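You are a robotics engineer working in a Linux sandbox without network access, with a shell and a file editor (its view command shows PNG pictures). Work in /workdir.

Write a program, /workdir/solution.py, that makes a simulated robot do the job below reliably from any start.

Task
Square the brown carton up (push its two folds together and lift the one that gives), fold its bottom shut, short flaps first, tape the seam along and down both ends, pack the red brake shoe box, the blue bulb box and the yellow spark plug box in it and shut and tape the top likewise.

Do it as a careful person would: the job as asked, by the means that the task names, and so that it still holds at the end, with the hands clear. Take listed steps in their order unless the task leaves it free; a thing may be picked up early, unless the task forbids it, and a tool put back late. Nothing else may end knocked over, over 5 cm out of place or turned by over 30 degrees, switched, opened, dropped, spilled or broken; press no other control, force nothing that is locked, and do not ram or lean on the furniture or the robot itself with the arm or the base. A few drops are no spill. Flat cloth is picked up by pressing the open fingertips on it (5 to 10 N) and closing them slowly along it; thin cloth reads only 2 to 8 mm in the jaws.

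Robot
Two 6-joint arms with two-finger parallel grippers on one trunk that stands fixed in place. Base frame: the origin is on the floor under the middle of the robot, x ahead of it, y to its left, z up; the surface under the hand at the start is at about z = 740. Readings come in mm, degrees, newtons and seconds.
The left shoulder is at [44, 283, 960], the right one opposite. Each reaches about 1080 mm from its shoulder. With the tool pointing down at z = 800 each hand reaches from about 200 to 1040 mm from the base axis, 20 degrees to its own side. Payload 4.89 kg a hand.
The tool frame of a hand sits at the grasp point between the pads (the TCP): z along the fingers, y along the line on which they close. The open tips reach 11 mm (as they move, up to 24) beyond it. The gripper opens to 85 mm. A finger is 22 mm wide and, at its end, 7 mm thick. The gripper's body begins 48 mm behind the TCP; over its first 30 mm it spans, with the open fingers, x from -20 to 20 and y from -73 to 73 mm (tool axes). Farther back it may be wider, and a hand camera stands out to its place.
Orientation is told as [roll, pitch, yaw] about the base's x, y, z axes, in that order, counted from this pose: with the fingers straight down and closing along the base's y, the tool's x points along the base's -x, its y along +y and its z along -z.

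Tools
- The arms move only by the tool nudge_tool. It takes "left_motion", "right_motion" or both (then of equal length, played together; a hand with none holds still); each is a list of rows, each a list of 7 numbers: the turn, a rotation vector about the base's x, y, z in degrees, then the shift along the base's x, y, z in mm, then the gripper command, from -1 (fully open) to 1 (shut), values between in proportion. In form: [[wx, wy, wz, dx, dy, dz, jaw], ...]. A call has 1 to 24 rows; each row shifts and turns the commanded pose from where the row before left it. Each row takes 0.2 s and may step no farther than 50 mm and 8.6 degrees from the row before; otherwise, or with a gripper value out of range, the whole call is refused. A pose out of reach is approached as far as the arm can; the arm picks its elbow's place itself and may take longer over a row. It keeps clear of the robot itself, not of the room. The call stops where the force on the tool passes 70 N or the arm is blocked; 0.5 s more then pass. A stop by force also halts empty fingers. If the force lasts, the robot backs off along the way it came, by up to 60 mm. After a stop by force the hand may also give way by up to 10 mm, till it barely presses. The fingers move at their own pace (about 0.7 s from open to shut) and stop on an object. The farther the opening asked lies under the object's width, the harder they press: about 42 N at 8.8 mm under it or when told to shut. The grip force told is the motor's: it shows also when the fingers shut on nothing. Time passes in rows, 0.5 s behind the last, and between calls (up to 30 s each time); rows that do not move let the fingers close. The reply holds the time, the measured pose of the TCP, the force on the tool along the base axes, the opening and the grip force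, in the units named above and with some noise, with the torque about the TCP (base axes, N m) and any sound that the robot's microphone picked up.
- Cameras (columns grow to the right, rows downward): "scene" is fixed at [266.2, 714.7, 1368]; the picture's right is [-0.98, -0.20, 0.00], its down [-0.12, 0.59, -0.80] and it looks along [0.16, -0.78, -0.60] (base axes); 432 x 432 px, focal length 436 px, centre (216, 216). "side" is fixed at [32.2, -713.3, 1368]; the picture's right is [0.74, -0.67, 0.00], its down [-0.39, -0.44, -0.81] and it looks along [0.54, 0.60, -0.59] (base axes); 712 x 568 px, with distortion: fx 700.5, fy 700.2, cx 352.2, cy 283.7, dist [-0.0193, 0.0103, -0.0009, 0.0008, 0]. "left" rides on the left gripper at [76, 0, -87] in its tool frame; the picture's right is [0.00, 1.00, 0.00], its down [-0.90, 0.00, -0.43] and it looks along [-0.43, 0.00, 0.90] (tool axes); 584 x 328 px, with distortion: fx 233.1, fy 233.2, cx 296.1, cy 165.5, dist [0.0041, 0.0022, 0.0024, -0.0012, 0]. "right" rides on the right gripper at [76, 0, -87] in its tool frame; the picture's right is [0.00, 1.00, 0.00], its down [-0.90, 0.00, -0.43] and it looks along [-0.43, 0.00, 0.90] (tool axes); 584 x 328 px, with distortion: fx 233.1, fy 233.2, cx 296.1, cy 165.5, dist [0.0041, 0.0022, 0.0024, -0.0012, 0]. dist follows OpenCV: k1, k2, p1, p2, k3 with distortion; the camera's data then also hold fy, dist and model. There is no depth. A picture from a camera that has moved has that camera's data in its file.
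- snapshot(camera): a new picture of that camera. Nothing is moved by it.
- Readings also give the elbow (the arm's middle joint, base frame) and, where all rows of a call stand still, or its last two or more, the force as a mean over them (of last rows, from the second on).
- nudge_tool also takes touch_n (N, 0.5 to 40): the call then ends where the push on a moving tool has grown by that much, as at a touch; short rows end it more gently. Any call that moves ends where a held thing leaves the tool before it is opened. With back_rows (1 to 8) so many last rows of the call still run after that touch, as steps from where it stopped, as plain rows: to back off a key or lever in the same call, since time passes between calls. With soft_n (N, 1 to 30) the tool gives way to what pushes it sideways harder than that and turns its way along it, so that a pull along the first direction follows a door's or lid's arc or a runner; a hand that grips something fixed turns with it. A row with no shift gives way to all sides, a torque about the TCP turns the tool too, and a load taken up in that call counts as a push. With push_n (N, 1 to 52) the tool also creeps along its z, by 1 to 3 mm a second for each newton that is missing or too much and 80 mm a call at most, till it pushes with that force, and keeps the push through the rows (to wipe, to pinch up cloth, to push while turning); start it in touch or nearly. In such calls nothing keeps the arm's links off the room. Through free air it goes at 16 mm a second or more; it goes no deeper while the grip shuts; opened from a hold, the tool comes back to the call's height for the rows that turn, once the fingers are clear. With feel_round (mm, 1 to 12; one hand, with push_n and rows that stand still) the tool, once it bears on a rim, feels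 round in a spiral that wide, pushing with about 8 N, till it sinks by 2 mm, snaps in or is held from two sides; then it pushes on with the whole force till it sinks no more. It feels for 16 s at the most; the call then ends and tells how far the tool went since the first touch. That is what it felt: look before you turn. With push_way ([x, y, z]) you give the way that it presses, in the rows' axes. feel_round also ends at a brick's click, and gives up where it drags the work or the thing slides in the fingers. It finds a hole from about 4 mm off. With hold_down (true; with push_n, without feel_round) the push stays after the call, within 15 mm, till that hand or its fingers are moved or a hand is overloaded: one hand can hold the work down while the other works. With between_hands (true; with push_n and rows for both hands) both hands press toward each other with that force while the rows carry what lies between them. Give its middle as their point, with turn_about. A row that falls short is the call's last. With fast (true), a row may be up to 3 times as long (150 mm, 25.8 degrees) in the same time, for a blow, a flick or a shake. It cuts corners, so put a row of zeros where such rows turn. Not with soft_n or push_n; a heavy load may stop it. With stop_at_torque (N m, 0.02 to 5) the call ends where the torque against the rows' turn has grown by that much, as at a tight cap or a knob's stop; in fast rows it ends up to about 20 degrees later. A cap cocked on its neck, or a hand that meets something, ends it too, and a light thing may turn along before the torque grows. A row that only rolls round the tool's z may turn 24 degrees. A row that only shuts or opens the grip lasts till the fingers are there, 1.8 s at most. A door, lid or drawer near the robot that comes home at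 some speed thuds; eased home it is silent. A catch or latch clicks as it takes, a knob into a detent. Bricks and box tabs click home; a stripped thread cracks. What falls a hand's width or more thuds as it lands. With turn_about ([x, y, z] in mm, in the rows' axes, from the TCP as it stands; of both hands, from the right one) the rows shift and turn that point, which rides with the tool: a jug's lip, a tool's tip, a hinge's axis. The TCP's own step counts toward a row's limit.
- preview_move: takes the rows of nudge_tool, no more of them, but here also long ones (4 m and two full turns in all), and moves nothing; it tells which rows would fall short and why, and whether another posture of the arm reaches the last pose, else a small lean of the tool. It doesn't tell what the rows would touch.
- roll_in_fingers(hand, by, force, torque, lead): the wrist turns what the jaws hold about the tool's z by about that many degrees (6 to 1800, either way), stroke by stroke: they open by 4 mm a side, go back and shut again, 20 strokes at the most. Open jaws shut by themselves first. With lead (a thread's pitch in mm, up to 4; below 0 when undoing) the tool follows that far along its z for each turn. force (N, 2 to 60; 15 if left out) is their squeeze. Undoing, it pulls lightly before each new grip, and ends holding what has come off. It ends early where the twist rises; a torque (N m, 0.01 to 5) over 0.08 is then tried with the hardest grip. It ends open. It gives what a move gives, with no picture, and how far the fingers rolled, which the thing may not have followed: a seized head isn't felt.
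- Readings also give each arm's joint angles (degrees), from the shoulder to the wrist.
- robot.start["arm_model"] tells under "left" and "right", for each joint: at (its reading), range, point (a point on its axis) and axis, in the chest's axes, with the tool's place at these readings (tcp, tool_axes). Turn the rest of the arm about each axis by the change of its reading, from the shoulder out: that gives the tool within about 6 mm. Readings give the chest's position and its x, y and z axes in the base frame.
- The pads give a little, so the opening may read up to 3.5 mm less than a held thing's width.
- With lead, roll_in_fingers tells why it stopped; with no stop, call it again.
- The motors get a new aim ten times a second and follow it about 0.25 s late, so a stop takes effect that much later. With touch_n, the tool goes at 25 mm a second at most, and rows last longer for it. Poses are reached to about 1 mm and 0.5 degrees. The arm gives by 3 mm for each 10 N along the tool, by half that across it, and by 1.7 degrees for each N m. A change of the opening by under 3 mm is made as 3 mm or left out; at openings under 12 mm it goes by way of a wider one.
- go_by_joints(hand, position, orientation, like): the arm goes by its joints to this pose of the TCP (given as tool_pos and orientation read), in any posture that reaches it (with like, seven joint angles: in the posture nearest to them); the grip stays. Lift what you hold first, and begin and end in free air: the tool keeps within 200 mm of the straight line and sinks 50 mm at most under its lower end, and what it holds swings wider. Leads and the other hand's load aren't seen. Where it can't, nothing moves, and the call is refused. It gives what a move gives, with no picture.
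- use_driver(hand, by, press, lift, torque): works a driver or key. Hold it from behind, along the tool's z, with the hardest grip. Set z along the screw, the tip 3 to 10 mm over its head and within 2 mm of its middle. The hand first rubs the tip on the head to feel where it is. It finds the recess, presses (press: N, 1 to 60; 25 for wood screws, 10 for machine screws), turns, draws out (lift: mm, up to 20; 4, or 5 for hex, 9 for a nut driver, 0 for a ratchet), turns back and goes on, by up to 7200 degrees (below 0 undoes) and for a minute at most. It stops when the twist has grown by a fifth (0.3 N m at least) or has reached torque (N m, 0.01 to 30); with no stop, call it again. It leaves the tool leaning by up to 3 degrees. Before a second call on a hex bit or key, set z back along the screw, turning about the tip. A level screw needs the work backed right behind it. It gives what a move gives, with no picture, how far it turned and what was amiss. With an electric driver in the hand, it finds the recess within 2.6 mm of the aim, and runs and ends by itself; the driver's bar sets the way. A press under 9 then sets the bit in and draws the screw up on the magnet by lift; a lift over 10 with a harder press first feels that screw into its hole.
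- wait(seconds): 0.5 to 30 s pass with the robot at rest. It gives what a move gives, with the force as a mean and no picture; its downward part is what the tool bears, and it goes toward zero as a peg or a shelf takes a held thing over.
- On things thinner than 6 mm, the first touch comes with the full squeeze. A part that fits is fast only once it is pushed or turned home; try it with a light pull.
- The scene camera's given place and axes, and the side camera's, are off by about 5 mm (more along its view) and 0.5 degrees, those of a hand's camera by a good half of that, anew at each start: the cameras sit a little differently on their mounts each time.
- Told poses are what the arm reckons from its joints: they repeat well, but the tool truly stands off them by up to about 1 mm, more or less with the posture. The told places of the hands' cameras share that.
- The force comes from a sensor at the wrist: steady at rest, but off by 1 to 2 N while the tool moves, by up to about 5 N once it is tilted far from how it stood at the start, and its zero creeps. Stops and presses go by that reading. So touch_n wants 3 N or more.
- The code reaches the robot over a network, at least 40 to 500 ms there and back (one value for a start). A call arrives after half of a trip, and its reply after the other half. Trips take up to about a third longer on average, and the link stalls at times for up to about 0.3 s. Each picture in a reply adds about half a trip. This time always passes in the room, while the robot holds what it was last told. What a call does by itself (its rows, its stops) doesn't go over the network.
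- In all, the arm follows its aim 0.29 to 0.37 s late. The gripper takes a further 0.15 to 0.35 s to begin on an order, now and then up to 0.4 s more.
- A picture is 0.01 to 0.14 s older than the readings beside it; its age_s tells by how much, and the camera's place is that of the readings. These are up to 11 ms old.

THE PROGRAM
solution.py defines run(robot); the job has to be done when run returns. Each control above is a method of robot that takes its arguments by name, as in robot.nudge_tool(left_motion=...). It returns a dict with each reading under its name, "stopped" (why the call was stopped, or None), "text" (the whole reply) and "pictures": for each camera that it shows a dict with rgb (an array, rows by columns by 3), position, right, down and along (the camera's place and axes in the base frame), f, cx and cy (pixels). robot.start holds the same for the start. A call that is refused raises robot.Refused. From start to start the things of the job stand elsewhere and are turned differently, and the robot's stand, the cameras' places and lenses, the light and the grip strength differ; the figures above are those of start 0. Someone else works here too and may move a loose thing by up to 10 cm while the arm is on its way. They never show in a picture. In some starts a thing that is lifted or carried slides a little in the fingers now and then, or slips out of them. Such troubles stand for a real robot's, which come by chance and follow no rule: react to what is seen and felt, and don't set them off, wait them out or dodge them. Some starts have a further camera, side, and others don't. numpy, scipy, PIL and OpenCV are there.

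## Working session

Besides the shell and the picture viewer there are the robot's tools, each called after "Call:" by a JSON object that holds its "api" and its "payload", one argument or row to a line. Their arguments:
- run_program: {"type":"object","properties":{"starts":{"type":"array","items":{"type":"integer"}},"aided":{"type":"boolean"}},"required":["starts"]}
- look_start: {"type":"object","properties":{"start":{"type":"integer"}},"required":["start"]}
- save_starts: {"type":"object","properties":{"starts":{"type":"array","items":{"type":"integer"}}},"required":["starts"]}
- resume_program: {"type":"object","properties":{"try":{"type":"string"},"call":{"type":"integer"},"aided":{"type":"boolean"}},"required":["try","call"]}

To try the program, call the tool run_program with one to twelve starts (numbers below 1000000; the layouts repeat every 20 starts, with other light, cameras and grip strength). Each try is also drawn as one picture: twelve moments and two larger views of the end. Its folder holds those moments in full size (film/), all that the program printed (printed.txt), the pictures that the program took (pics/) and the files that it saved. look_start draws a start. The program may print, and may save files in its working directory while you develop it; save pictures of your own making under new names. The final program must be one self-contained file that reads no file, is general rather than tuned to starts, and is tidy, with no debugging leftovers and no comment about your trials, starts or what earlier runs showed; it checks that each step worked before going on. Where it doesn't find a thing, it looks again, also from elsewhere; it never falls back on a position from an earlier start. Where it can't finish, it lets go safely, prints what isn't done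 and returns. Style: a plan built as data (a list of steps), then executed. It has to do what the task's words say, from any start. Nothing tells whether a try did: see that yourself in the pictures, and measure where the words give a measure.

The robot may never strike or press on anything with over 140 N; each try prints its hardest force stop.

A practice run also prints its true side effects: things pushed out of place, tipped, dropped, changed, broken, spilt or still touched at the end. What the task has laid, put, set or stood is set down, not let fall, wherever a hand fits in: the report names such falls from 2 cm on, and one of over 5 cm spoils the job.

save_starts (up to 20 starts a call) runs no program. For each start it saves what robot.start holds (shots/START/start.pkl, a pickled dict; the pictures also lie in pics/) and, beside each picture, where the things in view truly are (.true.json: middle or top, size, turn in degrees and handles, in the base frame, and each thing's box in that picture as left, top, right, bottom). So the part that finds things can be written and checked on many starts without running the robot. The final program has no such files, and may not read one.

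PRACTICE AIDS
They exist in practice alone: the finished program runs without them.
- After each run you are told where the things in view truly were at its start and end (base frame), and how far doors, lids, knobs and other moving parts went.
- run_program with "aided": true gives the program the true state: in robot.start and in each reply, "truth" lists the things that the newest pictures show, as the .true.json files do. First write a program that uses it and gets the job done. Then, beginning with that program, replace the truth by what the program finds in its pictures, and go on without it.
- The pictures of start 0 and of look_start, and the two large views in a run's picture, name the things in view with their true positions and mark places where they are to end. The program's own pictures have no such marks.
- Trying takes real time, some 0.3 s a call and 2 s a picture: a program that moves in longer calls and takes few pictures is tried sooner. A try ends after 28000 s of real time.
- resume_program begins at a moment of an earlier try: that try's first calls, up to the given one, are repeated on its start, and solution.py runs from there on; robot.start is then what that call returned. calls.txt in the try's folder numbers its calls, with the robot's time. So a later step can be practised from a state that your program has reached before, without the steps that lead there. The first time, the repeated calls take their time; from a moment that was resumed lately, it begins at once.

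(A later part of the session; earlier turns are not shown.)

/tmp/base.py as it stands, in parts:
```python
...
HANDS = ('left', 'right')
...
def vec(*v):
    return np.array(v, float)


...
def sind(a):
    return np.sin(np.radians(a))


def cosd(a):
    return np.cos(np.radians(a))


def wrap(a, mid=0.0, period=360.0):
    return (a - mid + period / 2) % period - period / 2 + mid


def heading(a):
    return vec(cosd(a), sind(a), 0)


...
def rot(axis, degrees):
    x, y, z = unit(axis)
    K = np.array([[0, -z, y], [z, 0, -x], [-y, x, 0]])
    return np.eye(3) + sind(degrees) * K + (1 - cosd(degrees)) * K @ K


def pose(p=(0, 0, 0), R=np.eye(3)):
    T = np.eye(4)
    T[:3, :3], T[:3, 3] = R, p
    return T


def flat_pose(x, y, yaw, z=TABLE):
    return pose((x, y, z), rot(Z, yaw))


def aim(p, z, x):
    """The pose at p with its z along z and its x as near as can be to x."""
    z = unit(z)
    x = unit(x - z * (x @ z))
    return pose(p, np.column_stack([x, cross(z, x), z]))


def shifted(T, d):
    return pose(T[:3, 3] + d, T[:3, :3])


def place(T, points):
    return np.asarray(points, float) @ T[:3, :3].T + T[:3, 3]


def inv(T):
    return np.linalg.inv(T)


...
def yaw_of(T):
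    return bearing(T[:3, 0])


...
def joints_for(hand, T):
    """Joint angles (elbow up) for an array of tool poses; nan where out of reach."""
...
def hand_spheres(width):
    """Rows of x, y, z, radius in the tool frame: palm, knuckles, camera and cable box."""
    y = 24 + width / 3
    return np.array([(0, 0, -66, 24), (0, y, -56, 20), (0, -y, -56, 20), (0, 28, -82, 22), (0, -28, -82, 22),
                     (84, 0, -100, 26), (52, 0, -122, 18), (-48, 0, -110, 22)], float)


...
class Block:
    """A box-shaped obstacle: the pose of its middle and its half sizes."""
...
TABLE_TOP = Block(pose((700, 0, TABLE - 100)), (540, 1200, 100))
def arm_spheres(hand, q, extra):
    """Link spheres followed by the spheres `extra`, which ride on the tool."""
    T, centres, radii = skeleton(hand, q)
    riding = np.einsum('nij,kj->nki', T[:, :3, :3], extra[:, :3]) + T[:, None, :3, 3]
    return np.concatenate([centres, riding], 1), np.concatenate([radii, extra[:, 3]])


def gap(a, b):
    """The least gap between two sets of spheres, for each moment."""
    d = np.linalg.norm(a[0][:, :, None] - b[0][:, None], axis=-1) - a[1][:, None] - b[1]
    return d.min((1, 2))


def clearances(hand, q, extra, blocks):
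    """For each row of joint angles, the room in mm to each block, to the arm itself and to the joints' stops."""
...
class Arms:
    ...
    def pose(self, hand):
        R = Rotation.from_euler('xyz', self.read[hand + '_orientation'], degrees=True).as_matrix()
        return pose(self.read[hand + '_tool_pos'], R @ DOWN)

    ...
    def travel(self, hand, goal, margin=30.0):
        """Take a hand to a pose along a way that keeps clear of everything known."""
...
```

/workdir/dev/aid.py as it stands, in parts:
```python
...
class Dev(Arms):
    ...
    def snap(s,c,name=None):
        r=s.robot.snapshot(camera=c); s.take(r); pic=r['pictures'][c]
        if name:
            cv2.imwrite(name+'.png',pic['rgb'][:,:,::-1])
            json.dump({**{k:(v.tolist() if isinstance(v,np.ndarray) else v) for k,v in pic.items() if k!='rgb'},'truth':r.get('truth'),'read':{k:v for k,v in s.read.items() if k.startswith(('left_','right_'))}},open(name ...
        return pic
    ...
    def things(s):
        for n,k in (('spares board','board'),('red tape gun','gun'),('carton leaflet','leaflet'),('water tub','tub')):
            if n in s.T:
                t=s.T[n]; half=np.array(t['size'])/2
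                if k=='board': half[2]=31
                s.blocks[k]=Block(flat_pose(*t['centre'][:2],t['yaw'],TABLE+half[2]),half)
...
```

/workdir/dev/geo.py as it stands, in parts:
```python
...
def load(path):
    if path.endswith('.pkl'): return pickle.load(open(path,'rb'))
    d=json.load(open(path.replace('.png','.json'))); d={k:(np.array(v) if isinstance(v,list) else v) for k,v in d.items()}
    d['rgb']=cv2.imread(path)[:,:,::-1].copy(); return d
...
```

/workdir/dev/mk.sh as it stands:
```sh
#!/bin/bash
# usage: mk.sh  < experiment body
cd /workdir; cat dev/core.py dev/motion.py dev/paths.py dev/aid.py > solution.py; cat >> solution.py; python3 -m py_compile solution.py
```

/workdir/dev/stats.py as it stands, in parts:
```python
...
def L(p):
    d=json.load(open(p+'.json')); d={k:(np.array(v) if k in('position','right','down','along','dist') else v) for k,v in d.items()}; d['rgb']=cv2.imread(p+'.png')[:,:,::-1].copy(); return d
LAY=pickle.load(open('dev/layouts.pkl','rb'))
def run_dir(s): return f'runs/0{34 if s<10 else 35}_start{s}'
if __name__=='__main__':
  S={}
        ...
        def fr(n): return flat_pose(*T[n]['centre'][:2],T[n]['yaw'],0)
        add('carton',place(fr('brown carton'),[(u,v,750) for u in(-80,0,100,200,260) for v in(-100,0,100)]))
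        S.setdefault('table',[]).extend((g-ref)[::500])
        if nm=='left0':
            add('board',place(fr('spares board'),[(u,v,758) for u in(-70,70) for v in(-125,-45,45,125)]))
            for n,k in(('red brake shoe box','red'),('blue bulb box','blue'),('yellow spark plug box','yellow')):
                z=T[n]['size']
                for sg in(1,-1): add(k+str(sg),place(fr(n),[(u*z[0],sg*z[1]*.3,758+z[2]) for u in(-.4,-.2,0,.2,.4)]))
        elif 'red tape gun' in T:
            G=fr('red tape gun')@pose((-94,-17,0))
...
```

```bash
cd /workdir; cat > dev/sight.py <<'E'


# ---------------------------------------------------------------- seeing

# Hues as (log red/green, log blue/green), counted from the table's own hue in the same camera.
HUES = {'table': (0, 0), 'card': (0.41, -0.17), 'wood': (0.31, -0.04), 'tape': (0.62, -0.5), 'red': (1.0, 0.09),
        'blue': (-0.1, 0.5), 'yellow': (0.36, -0.7), 'grey': (0.22, 0.15)}
# What a pixel of each hue counts for inside the outline of a part; hues that are not named count against it.
PAINTS = {'card': {'card': 1, 'tape': 1, 'wood': 0, 'grey': 0},
          'open card': {'card': 1, 'tape': 1, 'wood': 0, 'grey': 0, 'red': 0, 'blue': 0, 'yellow': 0, 'white': 0},
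          'wood': {'wood': 1, 'card': 0, 'red': 0.5, 'blue': 0.5, 'yellow': 0.5, 'white': 0.5, 'grey': 0},
          'paper': {'white': 1, 'card': 0.3, 'wood': 0.3, 'tape': 0.3, 'grey': -0.2},
          'handle': {'red': 1, 'grey': 0},
          'roll': {'tape': 1, 'card': 0.2, 'red': 0.2, 'grey': 0},
          **{hue: {hue: 1, 'white': 1, 'grey': 0.2} for hue in ('red', 'blue', 'yellow')}}


def cuboid(xs, ys, zs):
    return np.array([(x, y, z) for x in xs for y in ys for z in zs], float)


def centred(size):
    return cuboid(*np.outer(size, (-0.5, 0.5)))


def drum(x, y, radius, zs):
    return np.array([(x + radius * cosd(a), y + radius * sind(a), z) for a in range(0, 360, 15) for z in zs])


def log_colours(rgb):
    red, green, blue = np.log(cv2.GaussianBlur(rgb.astype(np.float32), (0, 0), 0.6) + 6).transpose(2, 0, 1)
    return np.dstack([red - green, blue - green, green])


def table_colour(rgb):
    colours = log_colours(rgb).reshape(-1, 3)
    colours = colours[colours[:, 2] > np.percentile(colours[:, 2], 25)]
    return np.median(colours[colours[:, 0] <= np.percentile(colours[:, 0], 35)], 0)


class Picture:
    """One picture, with each pixel sorted into a hue."""

    def __init__(self, data, table):
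        self.eye = np.asarray(data['position'], float)
        self.axes = np.array([data['right'], data['down'], data['along']], float)
        self.K = np.array([[data['f'], 0, data['cx'] - 0.5], [0, data.get('fy', data['f']), data['cy'] - 0.5], [0, 0, 1]])
        dist = np.asarray(data.get('dist', [0] * 5), float)
        self.size = data['rgb'].shape[1::-1]
        maps = cv2.initUndistortRectifyMap(self.K, dist, None, self.K, self.size, cv2.CV_32F)
        colours = cv2.remap(log_colours(data['rgb']) - table, *maps, cv2.INTER_LINEAR, borderMode=cv2.BORDER_REPLICATE)
        self.light = colours[..., 2]
        far = np.array([np.hypot(colours[..., 0] - a, colours[..., 1] - b) for a, b in HUES.values()])
        share = np.exp((far.min(0) - far) / 0.025)
        self.hues = dict(zip(HUES, (share / share.sum(0)).astype(np.float32)))
        self.hues['white'] = self.hues['grey'] * np.clip((self.light - 0.05) / 0.2, 0, 1).astype(np.float32)
        self.hues['grey'] = self.hues['grey'] - self.hues['white']
        self.weights = {}

    def project(self, points):
        p = (points - self.eye) @ self.axes.T @ self.K.T
        return p[..., :2] / np.maximum(p[..., 2:], 8)

    def on_level(self, pixels, z):
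        """Where the rays through these pixels meet the height z."""
        rays = np.column_stack([pixels, np.ones(len(pixels))]) @ inv(self.K).T @ self.axes
        return self.eye + rays * (z - self.eye[2]) / np.minimum(rays[:, 2:], -0.05)

    def sample(self, image, points, outside=0.0):
        uv = self.project(points)
        return ndimage.map_coordinates(image, [uv[..., 1], uv[..., 0]], order=1, cval=outside)

    def weight(self, paint):
        if paint not in self.weights:
            self.weights[paint] = sum(PAINTS[paint].get(hue, -1) * share for hue, share in self.hues.items())
        return self.weights[paint]

    def match(self, parts):
        """The summed weight and the number of the pixels that the painted convex parts would cover."""
        outlines = [self.project(points) for _, points in parts]
        corners = np.vstack(outlines)
        low, high = np.clip([corners.min(0), corners.max(0) + 2], 0, self.size).astype(int)
        if (high <= low).any():
            return 0.0, 0
        paints = list(dict(parts))
        canvas = np.zeros((high - low)[::-1], np.uint8)
        for (paint, _), outline in zip(parts, outlines):
            hull = cv2.convexHull(np.clip((outline - low) * 16, -1e5, 1e5).round().astype(np.int32))
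            cv2.fillConvexPoly(canvas, hull, paints.index(paint) + 1, shift=4)
        window = np.s_[low[1]:high[1], low[0]:high[0]]
        total = sum((self.weight(paint)[window] * (canvas == i + 1)).sum() for i, paint in enumerate(paints))
        return float(total), cv2.countNonZero(canvas)

    def patches(self, hue, z, least, most):
        """Flat poses, lengthwise, of the patches of a hue whose area at the height z is within limits."""
        mask = cv2.morphologyEx(np.uint8(self.hues[hue] > 0.5), cv2.MORPH_OPEN, np.ones((3, 3), np.uint8))
        found = []
        for outline in cv2.findContours(mask, cv2.RETR_EXTERNAL, cv2.CHAIN_APPROX_SIMPLE)[0]:
            points = self.on_level(outline[:, 0], z)[:, :2].astype(np.float32)
            if least < cv2.contourArea(points) < most:
                (x, y), (w, h), angle = cv2.minAreaRect(points)
                found.append(flat_pose(x, y, angle + 90 * (h > w)))
        return found


def moved(T, parts):
    return [(paint, place(T, points)) for paint, points in parts]


def agreement(pictures, parts):
    """The summed weight under the parts in all pictures, and its mean for each pixel."""
    total, count = np.sum([p.match(parts) for p in pictures], 0)
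    return total, total / max(count, 150)


def climb(score, steps, rounds=(1, 0.25)):
    """The numbers, starting from zeros, that make `score` greatest."""
    best = np.zeros(len(steps))
    for scale in rounds:
        simplex = best + np.vstack([0 * best, np.diag(steps) * scale])
        best = optimize.minimize(lambda p: -score(p), best, method='Nelder-Mead',
                                 options={'initial_simplex': simplex, 'xatol': scale, 'fatol': np.inf}).x
    return best


def fit(pictures, parts, seeds, reach=25.0):
    """The pose, slid and turned from one of the seeds, at which the parts match the pictures best; how well (to 1)."""
    def refine(T, rounds):
        def at(p):
            return T @ flat_pose(*p, z=0)
        return at(climb(lambda p: agreement(pictures, moved(at(p), parts))[0], (reach, reach, 8), rounds))

    def best_of(poses, n):
        return sorted(poses, key=lambda T: -agreement(pictures, moved(T, parts))[0])[:n]

    if not seeds:
        return None, 0.0
    T = refine(best_of([refine(T, (1,)) for T in best_of(seeds, 4)], 1)[0], (0.3, 0.1))
    return T, agreement(pictures, moved(T, parts))[1]


def spun(seeds, step):
    return [T @ pose(R=rot(Z, a)) for T in seeds for a in np.arange(0, 360, step)]
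E
cat > dev/t_see.py <<'E'
import sys,time; sys.path.insert(0,'dev'); exec(open('dev/stats.py').read().split("if __name__")[0]); exec(open('dev/sight.py').read())
FLAT=[('card',cuboid((-121,291),(-134,134),(2,9)))]
GUN=[('handle',cuboid((-55,78),(-11,11),(-16,16))),('roll',drum(134.4,25.1,55,(-24,24))),('handle',drum(134.4,25.1,38,(26,)))]
BOARD=[('wood',cuboid((-80,80),(-140,140),(0,18)))]
LEAF=[('paper',place(pose((-96,0,0),rot(Y,27)),cuboid((0,),(-210,210),(0,297))))]
BOX={'red':(115,56,36),'blue':(78,46,44),'yellow':(90,28,27)}
NAME={'red':'red brake shoe box','blue':'blue bulb box','yellow':'yellow spark plug box'}
def err(T,t,off=(0,0,0),per=360,dy=0):
    if t is None: return '      -      '
    c=place(T,off); return '%4.1f %4.1f %4.1f'%(c[0]-t['centre'][0],c[1]-t['centre'][1],wrap(yaw_of(T)-t['yaw']-dy,0,per))
OUT={}
for s in range(20):
    t0=time.time(); D={n:L(run_dir(s)+'/'+n) for n in('right0','left0','right1','left1','board')}
    ref={h:table_colour(D[h+'0']['rgb']) for h in HANDS}
    P=[Picture(D[n],ref[n[:-1]]) for n in('right0','left0','right1','left1')]; T=LAY[s]
    seeds=[S@pose((-85,0,0)) for p in P for S in p.patches('card',748,3e4,3e5)]
    C,q=fit(P,FLAT,seeds)
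    dark=[np.nanmean([p.sample(p.light,place(C,[(u,v,10) for v in (-120,-100,-80,-60,60,80,100,120)]),np.nan) for p in P[:2]]) for u in(50,120)]
    if dark[1]<dark[0]: C=C@pose((170,0,0),rot(Z,180))
    o='%2d C %s %.2f %.2f|'%(s,err(C,T['brown carton']),q,abs(dark[0]-dark[1]))
    G,q=fit(P,GUN,spun([shifted(S,29*Z) for p in P for S in p.patches('red',785,1500,6000)],180),15)
    o+='G %s %.2f|'%(err(G,T.get('red tape gun'),(94,17,0)),q)
    B,q=fit(P,BOARD,spun([S for p in P for S in p.patches('wood',758,8e3,7e4)],90))
    o+='B %s %.2f|'%(err(B,T['spares board'],per=180),q)
    Lf,q=fit(P,LEAF,spun([S for p in P for S in p.patches('white',870,1e4,3e5)],90),40)
    o+='L %s %.2f|'%(err(Lf,T.get('carton leaflet'),dy=90),q)
    PB=[Picture(D['board'],ref['left'])]; bx={}
    for k,z in BOX.items():
        A,q=fit(PB,[(k,centred(z))],[shifted(S,(18+z[2]/2)*Z) for p in PB for S in p.patches(k,758+z[2],300,9000)],10); bx[k]=A
        o+='%s %s %.2f|'%(k[0],err(A,T[NAME[k]],per=180),q)
    print(o,'%.1fs'%(time.time()-t0)); OUT[s]=dict(C=C,G=G,B=B,L=Lf,**bx)
pickle.dump(OUT,open('dev/seen.pkl','wb'))
E
OMP_NUM_THREADS=1 python3 dev/t_see.py
```

```text
 0 C  4.6  0.5  0.0 0.96 0.69|G  0.4 -0.8 -0.3 0.69|B  3.2  2.0  0.5 0.70|L  7.3 -4.4  0.5 0.55|r  1.3  1.2  0.6 0.64|b  1.9  2.0  0.7 0.91|y  2.2  2.1  1.6 0.37| 2.2s
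 1 C -2.5  2.9  0.0 0.96 0.57|G -3.6 -0.3 -0.1 0.67|B -4.8  6.8  0.1 0.72|L  2.7 -0.5 -0.5 0.52|r -2.2  5.4  0.4 0.60|b -5.1  6.1 -0.7 0.93|y -1.4  6.4  0.2 0.53| 2.0s
 2 C  0.5 -2.8  1.2 0.93 0.52|G -0.3  3.8 -1.8 0.47|B  0.3 -1.1 -0.8 0.66|L       -       0.52|r -1.9 -1.6  0.9 0.68|b -1.7 -2.0 -0.4 0.90|y -3.4 -1.1  7.4 0.25| 2.0s
 3 C  2.8 -5.0 -0.0 0.94 0.70|G -0.7 -1.9  0.5 0.62|B  2.4 -1.5  0.1 0.73|L  7.6 -1.9  0.1 0.48|r  2.0 -1.1 -0.1 0.76|b  2.2 -1.0  1.0 0.91|y  2.7  0.7  5.9 0.30| 2.2s
 4 C  1.5 -7.3 -0.8 0.97 0.45|G -0.7 -5.6 -0.8 0.70|B -0.2 -1.3  0.5 0.71|L  6.2 -7.9 -0.2 0.54|r  4.0  4.2  1.5 0.57|b  1.4  1.2  2.1 0.90|y  0.6  0.4  2.6 0.47| 1.0s
 5 C  0.3 -0.7  0.2 0.91 0.45|G  0.4  2.4  0.9 0.61|B -3.1  0.5  0.1 0.71|L  4.7  0.4 -0.5 0.47|r -2.2  1.3 -0.3 0.72|b -2.0  0.0  1.1 0.92|y -3.7  0.4  7.0 0.24| 0.9s
 6 C  1.9  0.9  0.2 0.94 0.61|G -0.4  1.4 -0.5 0.64|B  3.6  1.5  0.5 0.76|L  5.4  0.4  0.2 0.48|r  3.1  2.4  0.4 0.64|b  2.5  0.4  0.0 0.93|y  2.5  3.7 -0.1 0.47| 0.9s
 7 C -0.4 -2.4  0.2 0.95 0.42|G -3.1 -4.2  0.9 0.61|B  1.8  1.3 -0.0 0.68|L  3.7  0.9  0.8 0.57|r  4.8  0.8  2.0 0.51|b  2.0  1.2 -0.0 0.88|y  4.1  1.5 -0.3 0.50| 0.9s
 8 C  0.5 -3.2  0.4 0.95 0.14|G -5.4  2.6  1.0 0.67|B -0.6  1.8 -0.2 0.68|L  3.6  0.2  0.2 0.51|r -1.2 -2.5  0.5 0.78|b -0.4 -1.9 -0.2 0.93|y -0.7  0.2  4.4 0.39| 0.9s
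 9 C -1.4  1.2  0.7 0.94 0.22|G -3.7  1.2 -0.8 0.70|B -5.6  4.5  0.6 0.68|L  4.9 -0.8  0.2 0.54|r -6.0  2.7 -0.2 0.75|b -4.2  3.5  1.7 0.93|y -4.9  5.8  5.5 0.26| 0.9s
10 C -1.4 -4.3 -0.4 0.95 0.39|G       -       0.71|B -0.0 -0.6  0.7 0.71|L  1.9  1.5  0.1 0.49|r  2.9 -4.7  0.4 0.62|b  0.3 -1.5  0.8 0.91|y  1.0 -3.0  1.3 0.42| 0.8s
11 C  1.6 -0.7 -0.0 0.96 0.26|G -1.6  0.9 -1.1 0.65|B  1.5 -1.7  0.2 0.69|L  4.3 -1.5  0.3 0.54|r  2.7 -2.4  0.3 0.60|b  1.4 -2.6  1.0 0.91|y  3.9 -2.3  0.2 0.52| 0.8s
12 C -2.4  2.5  0.2 0.95 0.58|G -7.1  0.3  0.5 0.68|B -3.8  2.9 -0.2 0.69|L       -       0.49|r -2.5  2.2  2.1 0.72|b -3.5  1.8 -0.3 0.88|y -4.7  1.4  3.1 0.31| 1.2s
13 C  0.1  1.3 -0.0 0.95 0.60|G -6.6 -3.0 -0.1 0.67|B  2.7  4.8 -0.1 0.76|L       -       0.50|r  0.9  4.4 -0.2 0.60|b  0.8  3.9 -1.3 0.92|y  0.8  5.6 -0.6 0.43| 1.3s
14 C -4.5 -173.7 -179.8 0.95 0.02|G -1.8 -1.7  1.2 0.56|B  0.8 -2.6  0.8 0.67|L       -       0.50|r -0.3 -4.9  1.4 0.71|b  0.5 -3.7  0.3 0.88|y -0.4 -2.8  6.4 0.28| 0.9s
15 C -3.9  3.8  0.4 0.95 0.27|G -5.8  2.3 -0.7 0.70|B -6.1  5.6  0.7 0.67|L       -       0.47|r -4.0  5.8 -1.6 0.63|b -5.1  4.7  0.0 0.89|y -5.7  5.2  1.4 0.38| 1.5s
16 C -1.2  3.7 -0.2 0.94 0.19|G -6.4  2.0 -0.2 0.69|B  3.8  4.4 -0.8 0.70|L  3.3  0.5 -0.1 0.54|r  4.2  5.4 -0.3 0.60|b  3.1  4.4 -0.7 0.90|y  3.2  5.9  1.3 0.37| 1.6s
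17 C -3.6 -3.2 -0.1 0.96 0.32|G -4.2  0.2 -0.5 0.53|B -3.6  2.2  0.3 0.75|L  2.6  0.7 -1.0 0.52|r -4.0  1.9  0.2 0.61|b -5.0 -0.5  0.2 0.94|y -5.1 -0.0  0.6 0.48| 1.4s
18 C -2.9 -1.5  0.4 0.95 0.57|G -4.2 -1.9  1.9 0.67|B -1.8  2.0 -0.5 0.76|L       -       0.47|r  0.1  3.1  1.3 0.60|b -1.2  2.9 -0.9 0.91|y -0.8  2.5  2.8 0.37| 1.5s
19 C -2.9  2.1 -0.4 0.95 0.01|G -9.1  5.5 -0.7 0.62|B  2.2 -0.0 -0.7 0.71|L -0.1 -1.5  0.2 0.53|r  3.2  0.2 -0.3 0.55|b  2.7 -1.3  0.4 0.96|y  2.0 -0.4  0.9 0.28| 1.5s
```

```bash
cd /workdir; cat > /tmp/v.py <<'E'
VIEW=pose((76,0,-87),rot(Y,-10))
def view(eye,target,up=-X): return aim(eye,np.subtract(target,eye),up)@inv(VIEW)
def views(h):
    s,y=(1,130) if h=='left' else (-1,-440)
    return [view(vec(380,y,1270),(350,y,740)),
            view(vec(520,y-s*40,1200),(480,y-s*160,740),s*Y),
            view(vec(440,y-s*110,1200),(500,y-s*40,740),-s*Y),
            view(vec(420,y,1270),(760,y,740))]
E
python3 - <<'E'
exec(open('/tmp/base.py').read()); exec(open('/tmp/v.py').read())
V={h:np.array(views(h)) for h in HANDS}; S={}
for h in HANDS:
    q=joints_for(h,V[h]); r=clearances(h,q,hand_spheres(85),{'t':TABLE_TOP,'shelf':Block(pose((940,0,1470)),(200,1000,100))}); print(np.round(q),np.round(V[h][:,:3,3]),{k:np.round(v) for k,v in r.items() if v.min()<100}); S[h]=arm_spheres(h,q,hand_spheres(85))
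for k in range(4): print(gap((S['left'][0][[k]*4],S['left'][1]),S['right']).round())
E
```

```text
[[ 19.   2.  82.  72.  86.  19.]
 [ 27.  15.  76.  89.  84. -63.]
 [ 25.  -3. 100. 104.  92. 115.]
 [ 22.  -5.  91. 108.  98.  20.]] [[ 434.  130. 1168.]
 [ 513.    7. 1120.]
 [ 451.   94. 1112.]
 [ 524.  130. 1219.]] {'head': array([ 83.,  76., 101.,  99.])}
[[-21. -11.  94.  71.  95. -20.]
 [ -6.  -4.  96.  87.  86. -96.]
 [-20. -22. 114.  99.  86.  70.]
 [-24. -19. 102. 104.  81. -23.]] [[ 434. -440. 1168.]
 [ 513. -317. 1120.]
 [ 451. -404. 1112.]
 [ 524. -440. 1219.]] {'head': array([74., 80., 71., 66.])}
[338. 322. 312. 313.]
[302. 202. 255. 283.]
[348. 255. 283. 338.]
[362. 317. 330. 334.]
```

```bash
cd /workdir; (cat /tmp/v.py; cat <<'E'
def run(robot):
    b=Dev(robot); b.blocks['shelf']=Block(pose((940,0,1470)),(200,1000,100))
    for k in range(4):
        for h in ('right','left'): b.travel(h,views(h)[k])
        for h in HANDS: b.snap(h,'%s%d'%(h,k))
    G=pickle.load(open('/workdir/dev/seen.pkl','rb')) if 0 else None
    g=b.T.get('red tape gun')
    if g:
        c=vec(*g['centre']); b.travel('right',view(c+vec(-70,0,230),c,-heading(g['yaw']))); b.snap('right','gun')
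    t=b.T['yellow spark plug box']; c=vec(*t['centre']); b.travel('left',aim(c+110*Z,-Z,-heading(wrap(t['yaw'],0,180)))); b.snap('left','board')
E
) | dev/mk.sh
```

```text
(no output)
```

Call:
{"api": "run_program", "payload": {
  "starts": [1,4,9,15,2],
  "aided": true
}}

```text
start 1: the program ran to its end; ended at 42 s after 22 calls; force stops 0; side effects: none; picture: runs/038_start1/film.png
truly, at the start (base frame, mm): brown carton middle [333.0, -137.0, 742.0], turned -90.0 degrees; red brake shoe box middle [521.0, 117.0, 776.0], turned -102.0 degrees; brown carton inside top [288.0, -137.0, 828.0], turned -90.0 degrees; blue bulb box middle [434.0, 141.0, 780.0], turned -106.0 degrees; yellow spark plug box middle [352.0, 164.0, 771.0], turned -109.0 degrees; carton leaflet middle [793.0, -309.0, 873.0], turned -96.0 degrees; spares board middle [434.0, 141.0, 749.0], turned -106.0 degrees; brown carton back top flap middle [426.0, -308.0, 752.0], turned to 0.0 degrees (shut 90.0, open 0.0); brown carton right top flap middle [421.0, -343.0, 745.0], turned to -0.0 degrees (shut 90.0, open 0.0); red tape gun middle [441.0, -565.0, 769.0], turned -2.0 degrees; water tub middle [766.0, 300.0, 767.0], turned -90.0 degrees; brown carton front top flap middle [427.0, -138.0, 742.0], turned to 0.0 degrees (shut 90.0, open 0.0); brown carton back wall middle [332.0, -307.0, 752.0], turned to 178.0 degrees (shut 90.0, open 0.0); brown carton right wall middle [331.0, -343.0, 745.0], turned to 2.0 degrees (shut 90.0, open 0.0)
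truly, at the end (base frame, mm): red brake shoe box middle [521.0, 117.0, 776.0], turned -102.0 degrees; brown carton inside top [288.0, -137.0, 828.0], turned -90.0 degrees; blue bulb box middle [434.0, 141.0, 780.0], turned -106.0 degrees; yellow spark plug box middle [352.0, 164.0, 771.0], turned -109.0 degrees; red tape gun middle [441.0, -565.0, 769.0], turned -2.0 degrees; spares board middle [434.0, 141.0, 749.0], turned -106.0 degrees; yellow duster middle [609.0, -743.0, 762.0], its own corners [[669.0, -720.0, 745.0], [715.0, -784.0, 757.0], [559.0, -684.0, 783.0], [605.0, -653.0, 741.0]], 20% lying open; brown carton right top flap middle [421.0, -343.0, 745.0], turned to -0.0 degrees (shut 90.0, open 0.0); brown carton left wall middle [333.0, -102.0, 749.0], turned to 2.0 degrees (shut 90.0, open 0.0); brown carton left top flap middle [423.0, -103.0, 749.0], turned to 0.0 degrees (shut 90.0, open 0.0); brown carton back top flap middle [426.0, -308.0, 752.0], turned to 0.0 degrees (shut 90.0, open 0.0); brown carton right wall middle [331.0, -343.0, 745.0], turned to 2.0 degrees (shut 90.0, open 0.0); brown carton left bottom flap middle [243.0, -102.0, 749.0], turned to 0.0 degrees (shut 90.0, open 0.0); brown carton back wall middle [332.0, -307.0, 752.0], turned to 178.0 degrees (shut 90.0, open 0.0); brown carton front top flap middle [427.0, -138.0, 742.0], turned to 0.0 degrees (shut 90.0, open 0.0); brown carton front bottom flap middle [239.0, -137.0, 742.0], turned to 0.0 degrees (shut 90.0, open 0.0)
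truly, parts that move: brown carton back top flap turns from 90 (shut) to 0 (open) degrees: 0 at the start, 0 to 0 on the way, 0 at the end; brown carton right top flap turns from 90 (shut) to 0 (open) degrees: -0 at the start, -0 to -0 on the way, -0 at the end; brown carton front top flap turns from 90 (shut) to 0 (open) degrees: 0 at the start, 0 to 0 on the way, 0 at the end; brown carton back wall turns from 90 (shut) to 0 (open) degrees: 178 at the start, 178 to 178 on the way, 178 at the end; brown carton right wall turns from 90 (shut) to 0 (open) degrees: 2 at the start, 2 to 2 on the way, 2 at the end; brown carton left top flap turns from 90 (shut) to 0 (open) degrees: 0 at the start, 0 to 0 on the way, 0 at the end; brown carton left wall turns from 90 (shut) to 0 (open) degrees: 2 at the start, 2 to 2 on the way, 2 at the end; brown carton right bottom flap turns from 90 (shut) to 0 (open) degrees: -0 at the start, -0 to -0 on the way, -0 at the end

start 4: the program ran to its end; ended at 43 s after 22 calls; force stops 0; side effects: none; picture: runs/038_start4/film.png
truly, at the start (base frame, mm): red brake shoe box middle [474.0, 174.0, 776.0], turned -45.0 degrees; brown carton inside top [293.0, -199.0, 828.0], turned -76.0 degrees; blue bulb box middle [407.0, 115.0, 780.0], turned -49.0 degrees; yellow spark plug box middle [343.0, 59.0, 771.0], turned -52.0 degrees; spares board middle [407.0, 115.0, 749.0], turned -49.0 degrees; carton leaflet middle [772.0, -300.0, 873.0], turned -108.0 degrees; brown carton right top flap middle [472.0, -367.0, 745.0], turned to -0.0 degrees (shut 90.0, open 0.0); brown carton back top flap middle [467.0, -332.0, 752.0], turned to 0.0 degrees (shut 90.0, open 0.0); water tub middle [766.0, 200.0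, 767.0], turned -90.0 degrees; brown carton right wall middle [384.0, -388.0, 745.0], turned to 2.0 degrees (shut 90.0, open 0.0); brown carton back wall middle [376.0, -354.0, 752.0], turned to 178.0 degrees (shut 90.0, open 0.0); red tape gun middle [430.0, -648.0, 769.0], turned -7.0 degrees; brown carton left top flap middle [416.0, -133.0, 749.0], turned to 0.0 degrees (shut 90.0, open 0.0); brown carton front top flap middle [428.0, -167.0, 742.0], turned to 0.0 degrees (shut 90.0, open 0.0); brown carton right bottom flap middle [297.0, -409.0, 745.0], turned to -0.0 degrees (shut 90.0, open 0.0); brown carton back bottom flap middle [285.0, -376.0, 752.0], turned to 0.0 degrees (shut 90.0, open 0.0)
truly, at the end (base frame, mm): brown carton middle [337.0, -189.0, 742.0], turned -76.0 degrees; red brake shoe box middle [474.0, 174.0, 776.0], turned -45.0 degrees; brown carton inside top [293.0, -199.0, 828.0], turned -76.0 degrees; blue bulb box middle [407.0, 115.0, 780.0], turned -49.0 degrees; yellow spark plug box middle [343.0, 59.0, 771.0], turned -52.0 degrees; red tape gun middle [430.0, -648.0, 769.0], turned -7.0 degrees; spares board middle [407.0, 115.0, 749.0], turned -49.0 degrees; brown carton left top flap middle [416.0, -133.0, 749.0], turned to 0.0 degrees (shut 90.0, open 0.0); brown carton left wall middle [328.0, -154.0, 749.0], turned to 2.0 degrees (shut 90.0, open 0.0); brown carton front top flap middle [428.0, -167.0, 742.0], turned to 0.0 degrees (shut 90.0, open 0.0); brown carton left bottom flap middle [241.0, -175.0, 749.0], turned to 0.0 degrees (shut 90.0, open 0.0); yellow duster middle [609.0, -843.0, 762.0], its own corners [[669.0, -820.0, 745.0], [715.0, -884.0, 757.0], [559.0, -784.0, 783.0], [605.0, -753.0, 741.0]],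 20% lying open; brown carton front bottom flap middle [245.0, -210.0, 742.0], turned to 0.0 degrees (shut 90.0, open 0.0); brown carton right wall middle [384.0, -388.0, 745.0], turned to 2.0 degrees (shut 90.0, open 0.0); brown carton right top flap middle [472.0, -367.0, 745.0], turned to -0.0 degrees (shut 90.0, open 0.0); brown carton back wall middle [376.0, -354.0, 752.0], turned to 178.0 degrees (shut 90.0, open 0.0)
truly, parts that move: brown carton right top flap turns from 90 (shut) to 0 (open) degrees: -0 at the start, -0 to -0 on the way, -0 at the end; brown carton back top flap turns from 90 (shut) to 0 (open) degrees: 0 at the start, 0 to 0 on the way, 0 at the end; brown carton right wall turns from 90 (shut) to 0 (open) degrees: 2 at the start, 2 to 2 on the way, 2 at the end; brown carton back wall turns from 90 (shut) to 0 (open) degrees: 178 at the start, 178 to 178 on the way, 178 at the end; brown carton left top flap turns from 90 (shut) to 0 (open) degrees: 0 at the start, 0 to 0 on the way, 0 at the end; brown carton front top flap turns from 90 (shut) to 0 (open) degrees: 0 at the start, 0 to 0 on the way, 0 at the end; brown carton right bottom flap turns from 90 (shut) to 0 (open) degrees: -0 at the start, -0 to -0 on the way, -0 at the end; brown carton back bottom flap turns from 90 (shut) to 0 (open) degrees: 0 at the start, 0 to 0 on the way, 0 at the end

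start 9: the program ran to its end; ended at 44 s after 22 calls; force stops 0; side effects: none; picture: runs/038_start9/film.png
truly, at the start (base frame, mm): brown carton middle [433.0, -202.0, 742.0], turned -36.0 degrees; red brake shoe box middle [301.0, 102.0, 776.0], turned 84.0 degrees; brown carton inside top [407.0, -238.0, 828.0], turned -36.0 degrees; blue bulb box middle [390.0, 87.0, 780.0], turned 81.0 degrees; yellow spark plug box middle [474.0, 74.0, 771.0], turned 77.0 degrees; brown carton right bottom flap middle [547.0, -395.0, 745.0], turned to -0.0 degrees (shut 90.0, open 0.0); brown carton back bottom flap middle [516.0, -377.0, 752.0], turned to 0.0 degrees (shut 90.0, open 0.0); carton leaflet middle [826.0, -333.0, 873.0], turned -102.0 degrees; brown carton back wall middle [571.0, -301.0, 752.0], turned to 178.0 degrees (shut 90.0, open 0.0); brown carton right top flap middle [652.0, -248.0, 745.0], turned to 0.0 degrees (shut 90.0, open 0.0); red tape gun middle [469.0, -650.0, 769.0], turned -4.0 degrees; brown carton back top flap middle [625.0, -225.0, 752.0], turned to 0.0 degrees (shut 90.0, open 0.0); spares board middle [390.0, 87.0, 749.0], turned 81.0 degrees; water tub middle [766.0, 200.0, 767.0], turned -90.0 degrees; brown carton front bottom flap middle [378.0, -278.0, 742.0], turned to 0.0 degrees (shut 90.0, open 0.0); brown carton left top flap middle [456.0, -109.0, 749.0], turned to 0.0 degrees (shut 90.0, open 0.0)
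truly, at the end (base frame, mm): brown carton middle [433.0, -202.0, 742.0], turned -36.0 degrees; red brake shoe box middle [301.0, 102.0, 776.0], turned 84.0 degrees; brown carton inside top [407.0, -238.0, 828.0], turned -36.0 degrees; blue bulb box middle [390.0, 87.0, 780.0], turned 81.0 degrees; yellow spark plug box middle [474.0, 74.0, 771.0], turned 77.0 degrees; red tape gun middle [469.0, -650.0, 769.0], turned -4.0 degrees; spares board middle [390.0, 87.0, 749.0], turned 81.0 degrees; brown carton left top flap middle [456.0, -109.0, 749.0], turned to 0.0 degrees (shut 90.0, open 0.0); brown carton front top flap middle [487.0, -126.0, 742.0], turned to 0.0 degrees (shut 90.0, open 0.0); yellow duster middle [609.0, -843.0, 762.0], its own corners [[669.0, -820.0, 745.0], [715.0, -884.0, 757.0], [559.0, -784.0, 783.0], [605.0, -753.0, 741.0]], 20% lying open; brown carton left wall middle [404.0, -182.0, 749.0], turned to 2.0 degrees (shut 90.0, open 0.0); brown carton right bottom flap middle [547.0, -395.0, 745.0], turned to -0.0 degrees (shut 90.0, open 0.0); brown carton back bottom flap middle [516.0, -377.0, 752.0], turned to 0.0 degrees (shut 90.0, open 0.0); water tub middle [766.0, 200.0, 767.0], turned -90.0 degrees; brown carton back top flap middle [625.0, -225.0, 752.0], turned to 0.0 degrees (shut 90.0, open 0.0); brown carton left bottom flap middle [352.0, -255.0, 749.0], turned to 0.0 degrees (shut 90.0, open 0.0)
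truly, parts that move: brown carton right bottom flap turns from 90 (shut) to 0 (open) degrees: -0 at the start, -0 to -0 on the way, -0 at the end; brown carton back bottom flap turns from 90 (shut) to 0 (open) degrees: 0 at the start, 0 to 0 on the way, 0 at the end; brown carton back wall turns from 90 (shut) to 0 (open) degrees: 178 at the start, 178 to 178 on the way, 178 at the end; brown carton right top flap turns from 90 (shut) to 0 (open) degrees: 0 at the start, 0 to 0 on the way, 0 at the end; brown carton back top flap turns from 90 (shut) to 0 (open) degrees: 0 at the start, 0 to 0 on the way, 0 at the end; brown carton front bottom flap turns from 90 (shut) to 0 (open) degrees: 0 at the start, 0 to 0 on the way, 0 at the end; brown carton left top flap turns from 90 (shut) to 0 (open) degrees: 0 at the start, 0 to 0 on the way, 0 at the end; brown carton front top flap turns from 90 (shut) to 0 (open) degrees: 0 at the start, 0 to 0 on the way, 0 at the end

start 15: the program ran to its end; ended at 42 s after 22 calls; force stops 0; side effects: none; picture: runs/038_start15/film.png
truly, at the start (base frame, mm): brown carton middle [495.0, -230.0, 742.0], turned -86.0 degrees; red brake shoe box middle [525.0, 62.0, 776.0], turned -170.0 degrees; brown carton inside top [451.0, -233.0, 828.0], turned -86.0 degrees; blue bulb box middle [515.0, 152.0, 780.0], turned -174.0 degrees; yellow spark plug box middle [506.0, 236.0, 771.0], turned -177.0 degrees; spares board middle [515.0, 152.0, 749.0], turned -174.0 degrees; brown carton back wall middle [508.0, -399.0, 752.0], turned to 178.0 degrees (shut 90.0, open 0.0); brown carton back bottom flap middle [414.0, -406.0, 752.0], turned to 0.0 degrees (shut 90.0, open 0.0); brown carton right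 wall middle [511.0, -435.0, 745.0], turned to 2.0 degrees (shut 90.0, open 0.0); brown carton back top flap middle [602.0, -392.0, 752.0], turned to 0.0 degrees (shut 90.0, open 0.0); brown carton right bottom flap middle [421.0, -441.0, 745.0], turned to -0.0 degrees (shut 90.0, open 0.0); brown carton right top flap middle [600.0, -428.0, 745.0], turned to -0.0 degrees (shut 90.0, open 0.0); water tub middle [816.0, 250.0, 767.0], turned -90.0 degrees; brown carton left wall middle [493.0, -195.0, 749.0], turned to 2.0 degrees (shut 90.0, open 0.0); brown carton front bottom flap middle [402.0, -237.0, 742.0], turned to 0.0 degrees (shut 90.0, open 0.0); brown carton front top flap middle [589.0, -223.0, 742.0], turned to 0.0 degrees (shut 90.0, open 0.0)
truly, at the end (base frame, mm): brown carton middle [495.0, -230.0, 742.0], turned -86.0 degrees; red brake shoe box middle [525.0, 62.0, 776.0], turned -170.0 degrees; brown carton inside top [451.0, -233.0, 828.0], turned -86.0 degrees; blue bulb box middle [515.0, 152.0, 780.0], turned -174.0 degrees; yellow spark plug box middle [506.0, 236.0, 771.0], turned -177.0 degrees; red tape gun middle [436.0, -623.0, 769.0], turned 5.0 degrees; spares board middle [515.0, 152.0, 749.0], turned -174.0 degrees; brown carton right bottom flap middle [421.0, -441.0, 745.0], turned to -0.0 degrees (shut 90.0, open 0.0); brown carton right wall middle [511.0, -435.0, 745.0], turned to 2.0 degrees (shut 90.0, open 0.0); brown carton back bottom flap middle [414.0, -406.0, 752.0], turned to 0.0 degrees (shut 90.0, open 0.0); brown carton back wall middle [508.0, -399.0, 752.0], turned to 178.0 degrees (shut 90.0, open 0.0); brown carton right top flap middle [600.0, -428.0, 745.0], turned to -0.0 degrees (shut 90.0, open 0.0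); yellow duster middle [659.0, -793.0, 762.0], its own corners [[719.0, -770.0, 745.0], [765.0, -834.0, 757.0], [609.0, -734.0, 783.0], [655.0, -703.0, 741.0]], 20% lying open; brown carton back top flap middle [602.0, -392.0, 752.0], turned to 0.0 degrees (shut 90.0, open 0.0); water tub middle [816.0, 250.0, 767.0], turned -90.0 degrees; brown carton front bottom flap middle [402.0, -237.0, 742.0], turned to 0.0 degrees (shut 90.0, open 0.0)
truly, parts that move: brown carton back wall turns from 90 (shut) to 0 (open) degrees: 178 at the start, 178 to 178 on the way, 178 at the end; brown carton back bottom flap turns from 90 (shut) to 0 (open) degrees: 0 at the start, 0 to 0 on the way, 0 at the end; brown carton right wall turns from 90 (shut) to 0 (open) degrees: 2 at the start, 2 to 2 on the way, 2 at the end; brown carton back top flap turns from 90 (shut) to 0 (open) degrees: 0 at the start, 0 to 0 on the way, 0 at the end; brown carton right bottom flap turns from 90 (shut) to 0 (open) degrees: -0 at the start, -0 to -0 on the way, -0 at the end; brown carton right top flap turns from 90 (shut) to 0 (open) degrees: -0 at the start, -0 to -0 on the way, -0 at the end; brown carton left wall turns from 90 (shut) to 0 (open) degrees: 2 at the start, 2 to 2 on the way, 2 at the end; brown carton front bottom flap turns from 90 (shut) to 0 (open) degrees: 0 at the start, 0 to 0 on the way, 0 at the end

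start 2: the program ran to its end; ended at 44 s after 22 calls; force stops 0; side effects: none; picture: runs/038_start2/film.png
truly, at the start (base frame, mm): brown carton middle [583.0, -195.0, 742.0], turned -66.0 degrees; red brake shoe box middle [582.0, 99.0, 776.0], turned 121.0 degrees; brown carton inside top [543.0, -213.0, 828.0], turned -66.0 degrees; blue bulb box middle [662.0, 141.0, 780.0], turned 118.0 degrees; yellow spark plug box middle [738.0, 180.0, 771.0], turned 114.0 degrees; brown carton back bottom flap middle [568.0, -388.0, 752.0], turned to 0.0 degrees (shut 90.0, open 0.0); brown carton right bottom flap middle [586.0, -419.0, 745.0], turned to -0.0 degrees (shut 90.0, open 0.0); brown carton back wall middle [654.0, -350.0, 752.0], turned to 178.0 degrees (shut 90.0, open 0.0); spares board middle [662.0, 141.0, 749.0], turned 118.0 degrees; red tape gun middle [667.0, -613.0, 769.0], turned 0.0 degrees; brown carton back top flap middle [739.0, -311.0, 752.0], turned to 0.0 degrees (shut 90.0, open 0.0); brown carton front bottom flap middle [498.0, -234.0, 742.0], turned to 0.0 degrees (shut 90.0, open 0.0); brown carton left bottom flap middle [487.0, -200.0, 749.0], turned to 0.0 degrees (shut 90.0, open 0.0); brown carton left wall middle [569.0, -163.0, 749.0], turned to 2.0 degrees (shut 90.0, open 0.0); brown carton front top flap middle [669.0, -156.0, 742.0], turned to 0.0 degrees (shut 90.0, open 0.0); brown carton left top flap middle [651.0, -126.0, 749.0], turned to 0.0 degrees (shut 90.0, open 0.0)
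truly, at the end (base frame, mm): brown carton middle [583.0, -195.0, 742.0], turned -66.0 degrees; red brake shoe box middle [582.0, 99.0, 776.0], turned 121.0 degrees; brown carton inside top [543.0, -213.0, 828.0], turned -66.0 degrees; blue bulb box middle [662.0, 141.0, 780.0], turned 118.0 degrees; yellow spark plug box middle [738.0, 180.0, 771.0], turned 114.0 degrees; red tape gun middle [667.0, -613.0, 769.0], turned 0.0 degrees; spares board middle [662.0, 141.0, 749.0], turned 118.0 degrees; brown carton right bottom flap middle [586.0, -419.0, 745.0], turned to -0.0 degrees (shut 90.0, open 0.0); brown carton right wall middle [668.0, -382.0, 745.0], turned to 2.0 degrees (shut 90.0, open 0.0); yellow duster middle [859.0, -793.0, 762.0], its own corners [[918.0, -770.0, 745.0], [965.0, -834.0, 757.0], [809.0, -735.0, 783.0], [854.0, -703.0, 741.0]], 20% lying open; brown carton back bottom flap middle [568.0, -388.0, 752.0], turned to 0.0 degrees (shut 90.0, open 0.0); water tub middle [1016.0, 250.0, 767.0], turned -90.0 degrees; brown carton back wall middle [654.0, -350.0, 752.0], turned to 178.0 degrees (shut 90.0, open 0.0); brown carton right top flap middle [750.0, -344.0, 745.0], turned to -0.0 degrees (shut 90.0, open 0.0); brown carton left top flap middle [651.0, -126.0, 749.0], turned to 0.0 degrees (shut 90.0, open 0.0); brown carton back top flap middle [739.0, -311.0, 752.0], turned to 0.0 degrees (shut 90.0, open 0.0)
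truly, parts that move: brown carton back bottom flap turns from 90 (shut) to 0 (open) degrees: 0 at the start, 0 to 0 on the way, 0 at the end; brown carton right bottom flap turns from 90 (shut) to 0 (open) degrees: -0 at the start, -0 to -0 on the way, -0 at the end; brown carton back wall turns from 90 (shut) to 0 (open) degrees: 178 at the start, 178 to 178 on the way, 178 at the end; brown carton back top flap turns from 90 (shut) to 0 (open) degrees: 0 at the start, 0 to 0 on the way, 0 at the end; brown carton front bottom flap turns from 90 (shut) to 0 (open) degrees: 0 at the start, 0 to 0 on the way, 0 at the end; brown carton left bottom flap turns from 90 (shut) to 0 (open) degrees: 0 at the start, 0 to 0 on the way, 0 at the end; brown carton left wall turns from 90 (shut) to 0 (open) degrees: 2 at the start, 2 to 2 on the way, 2 at the end; brown carton front top flap turns from 90 (shut) to 0 (open) degrees: 0 at the start, 0 to 0 on the way, 0 at the end
```

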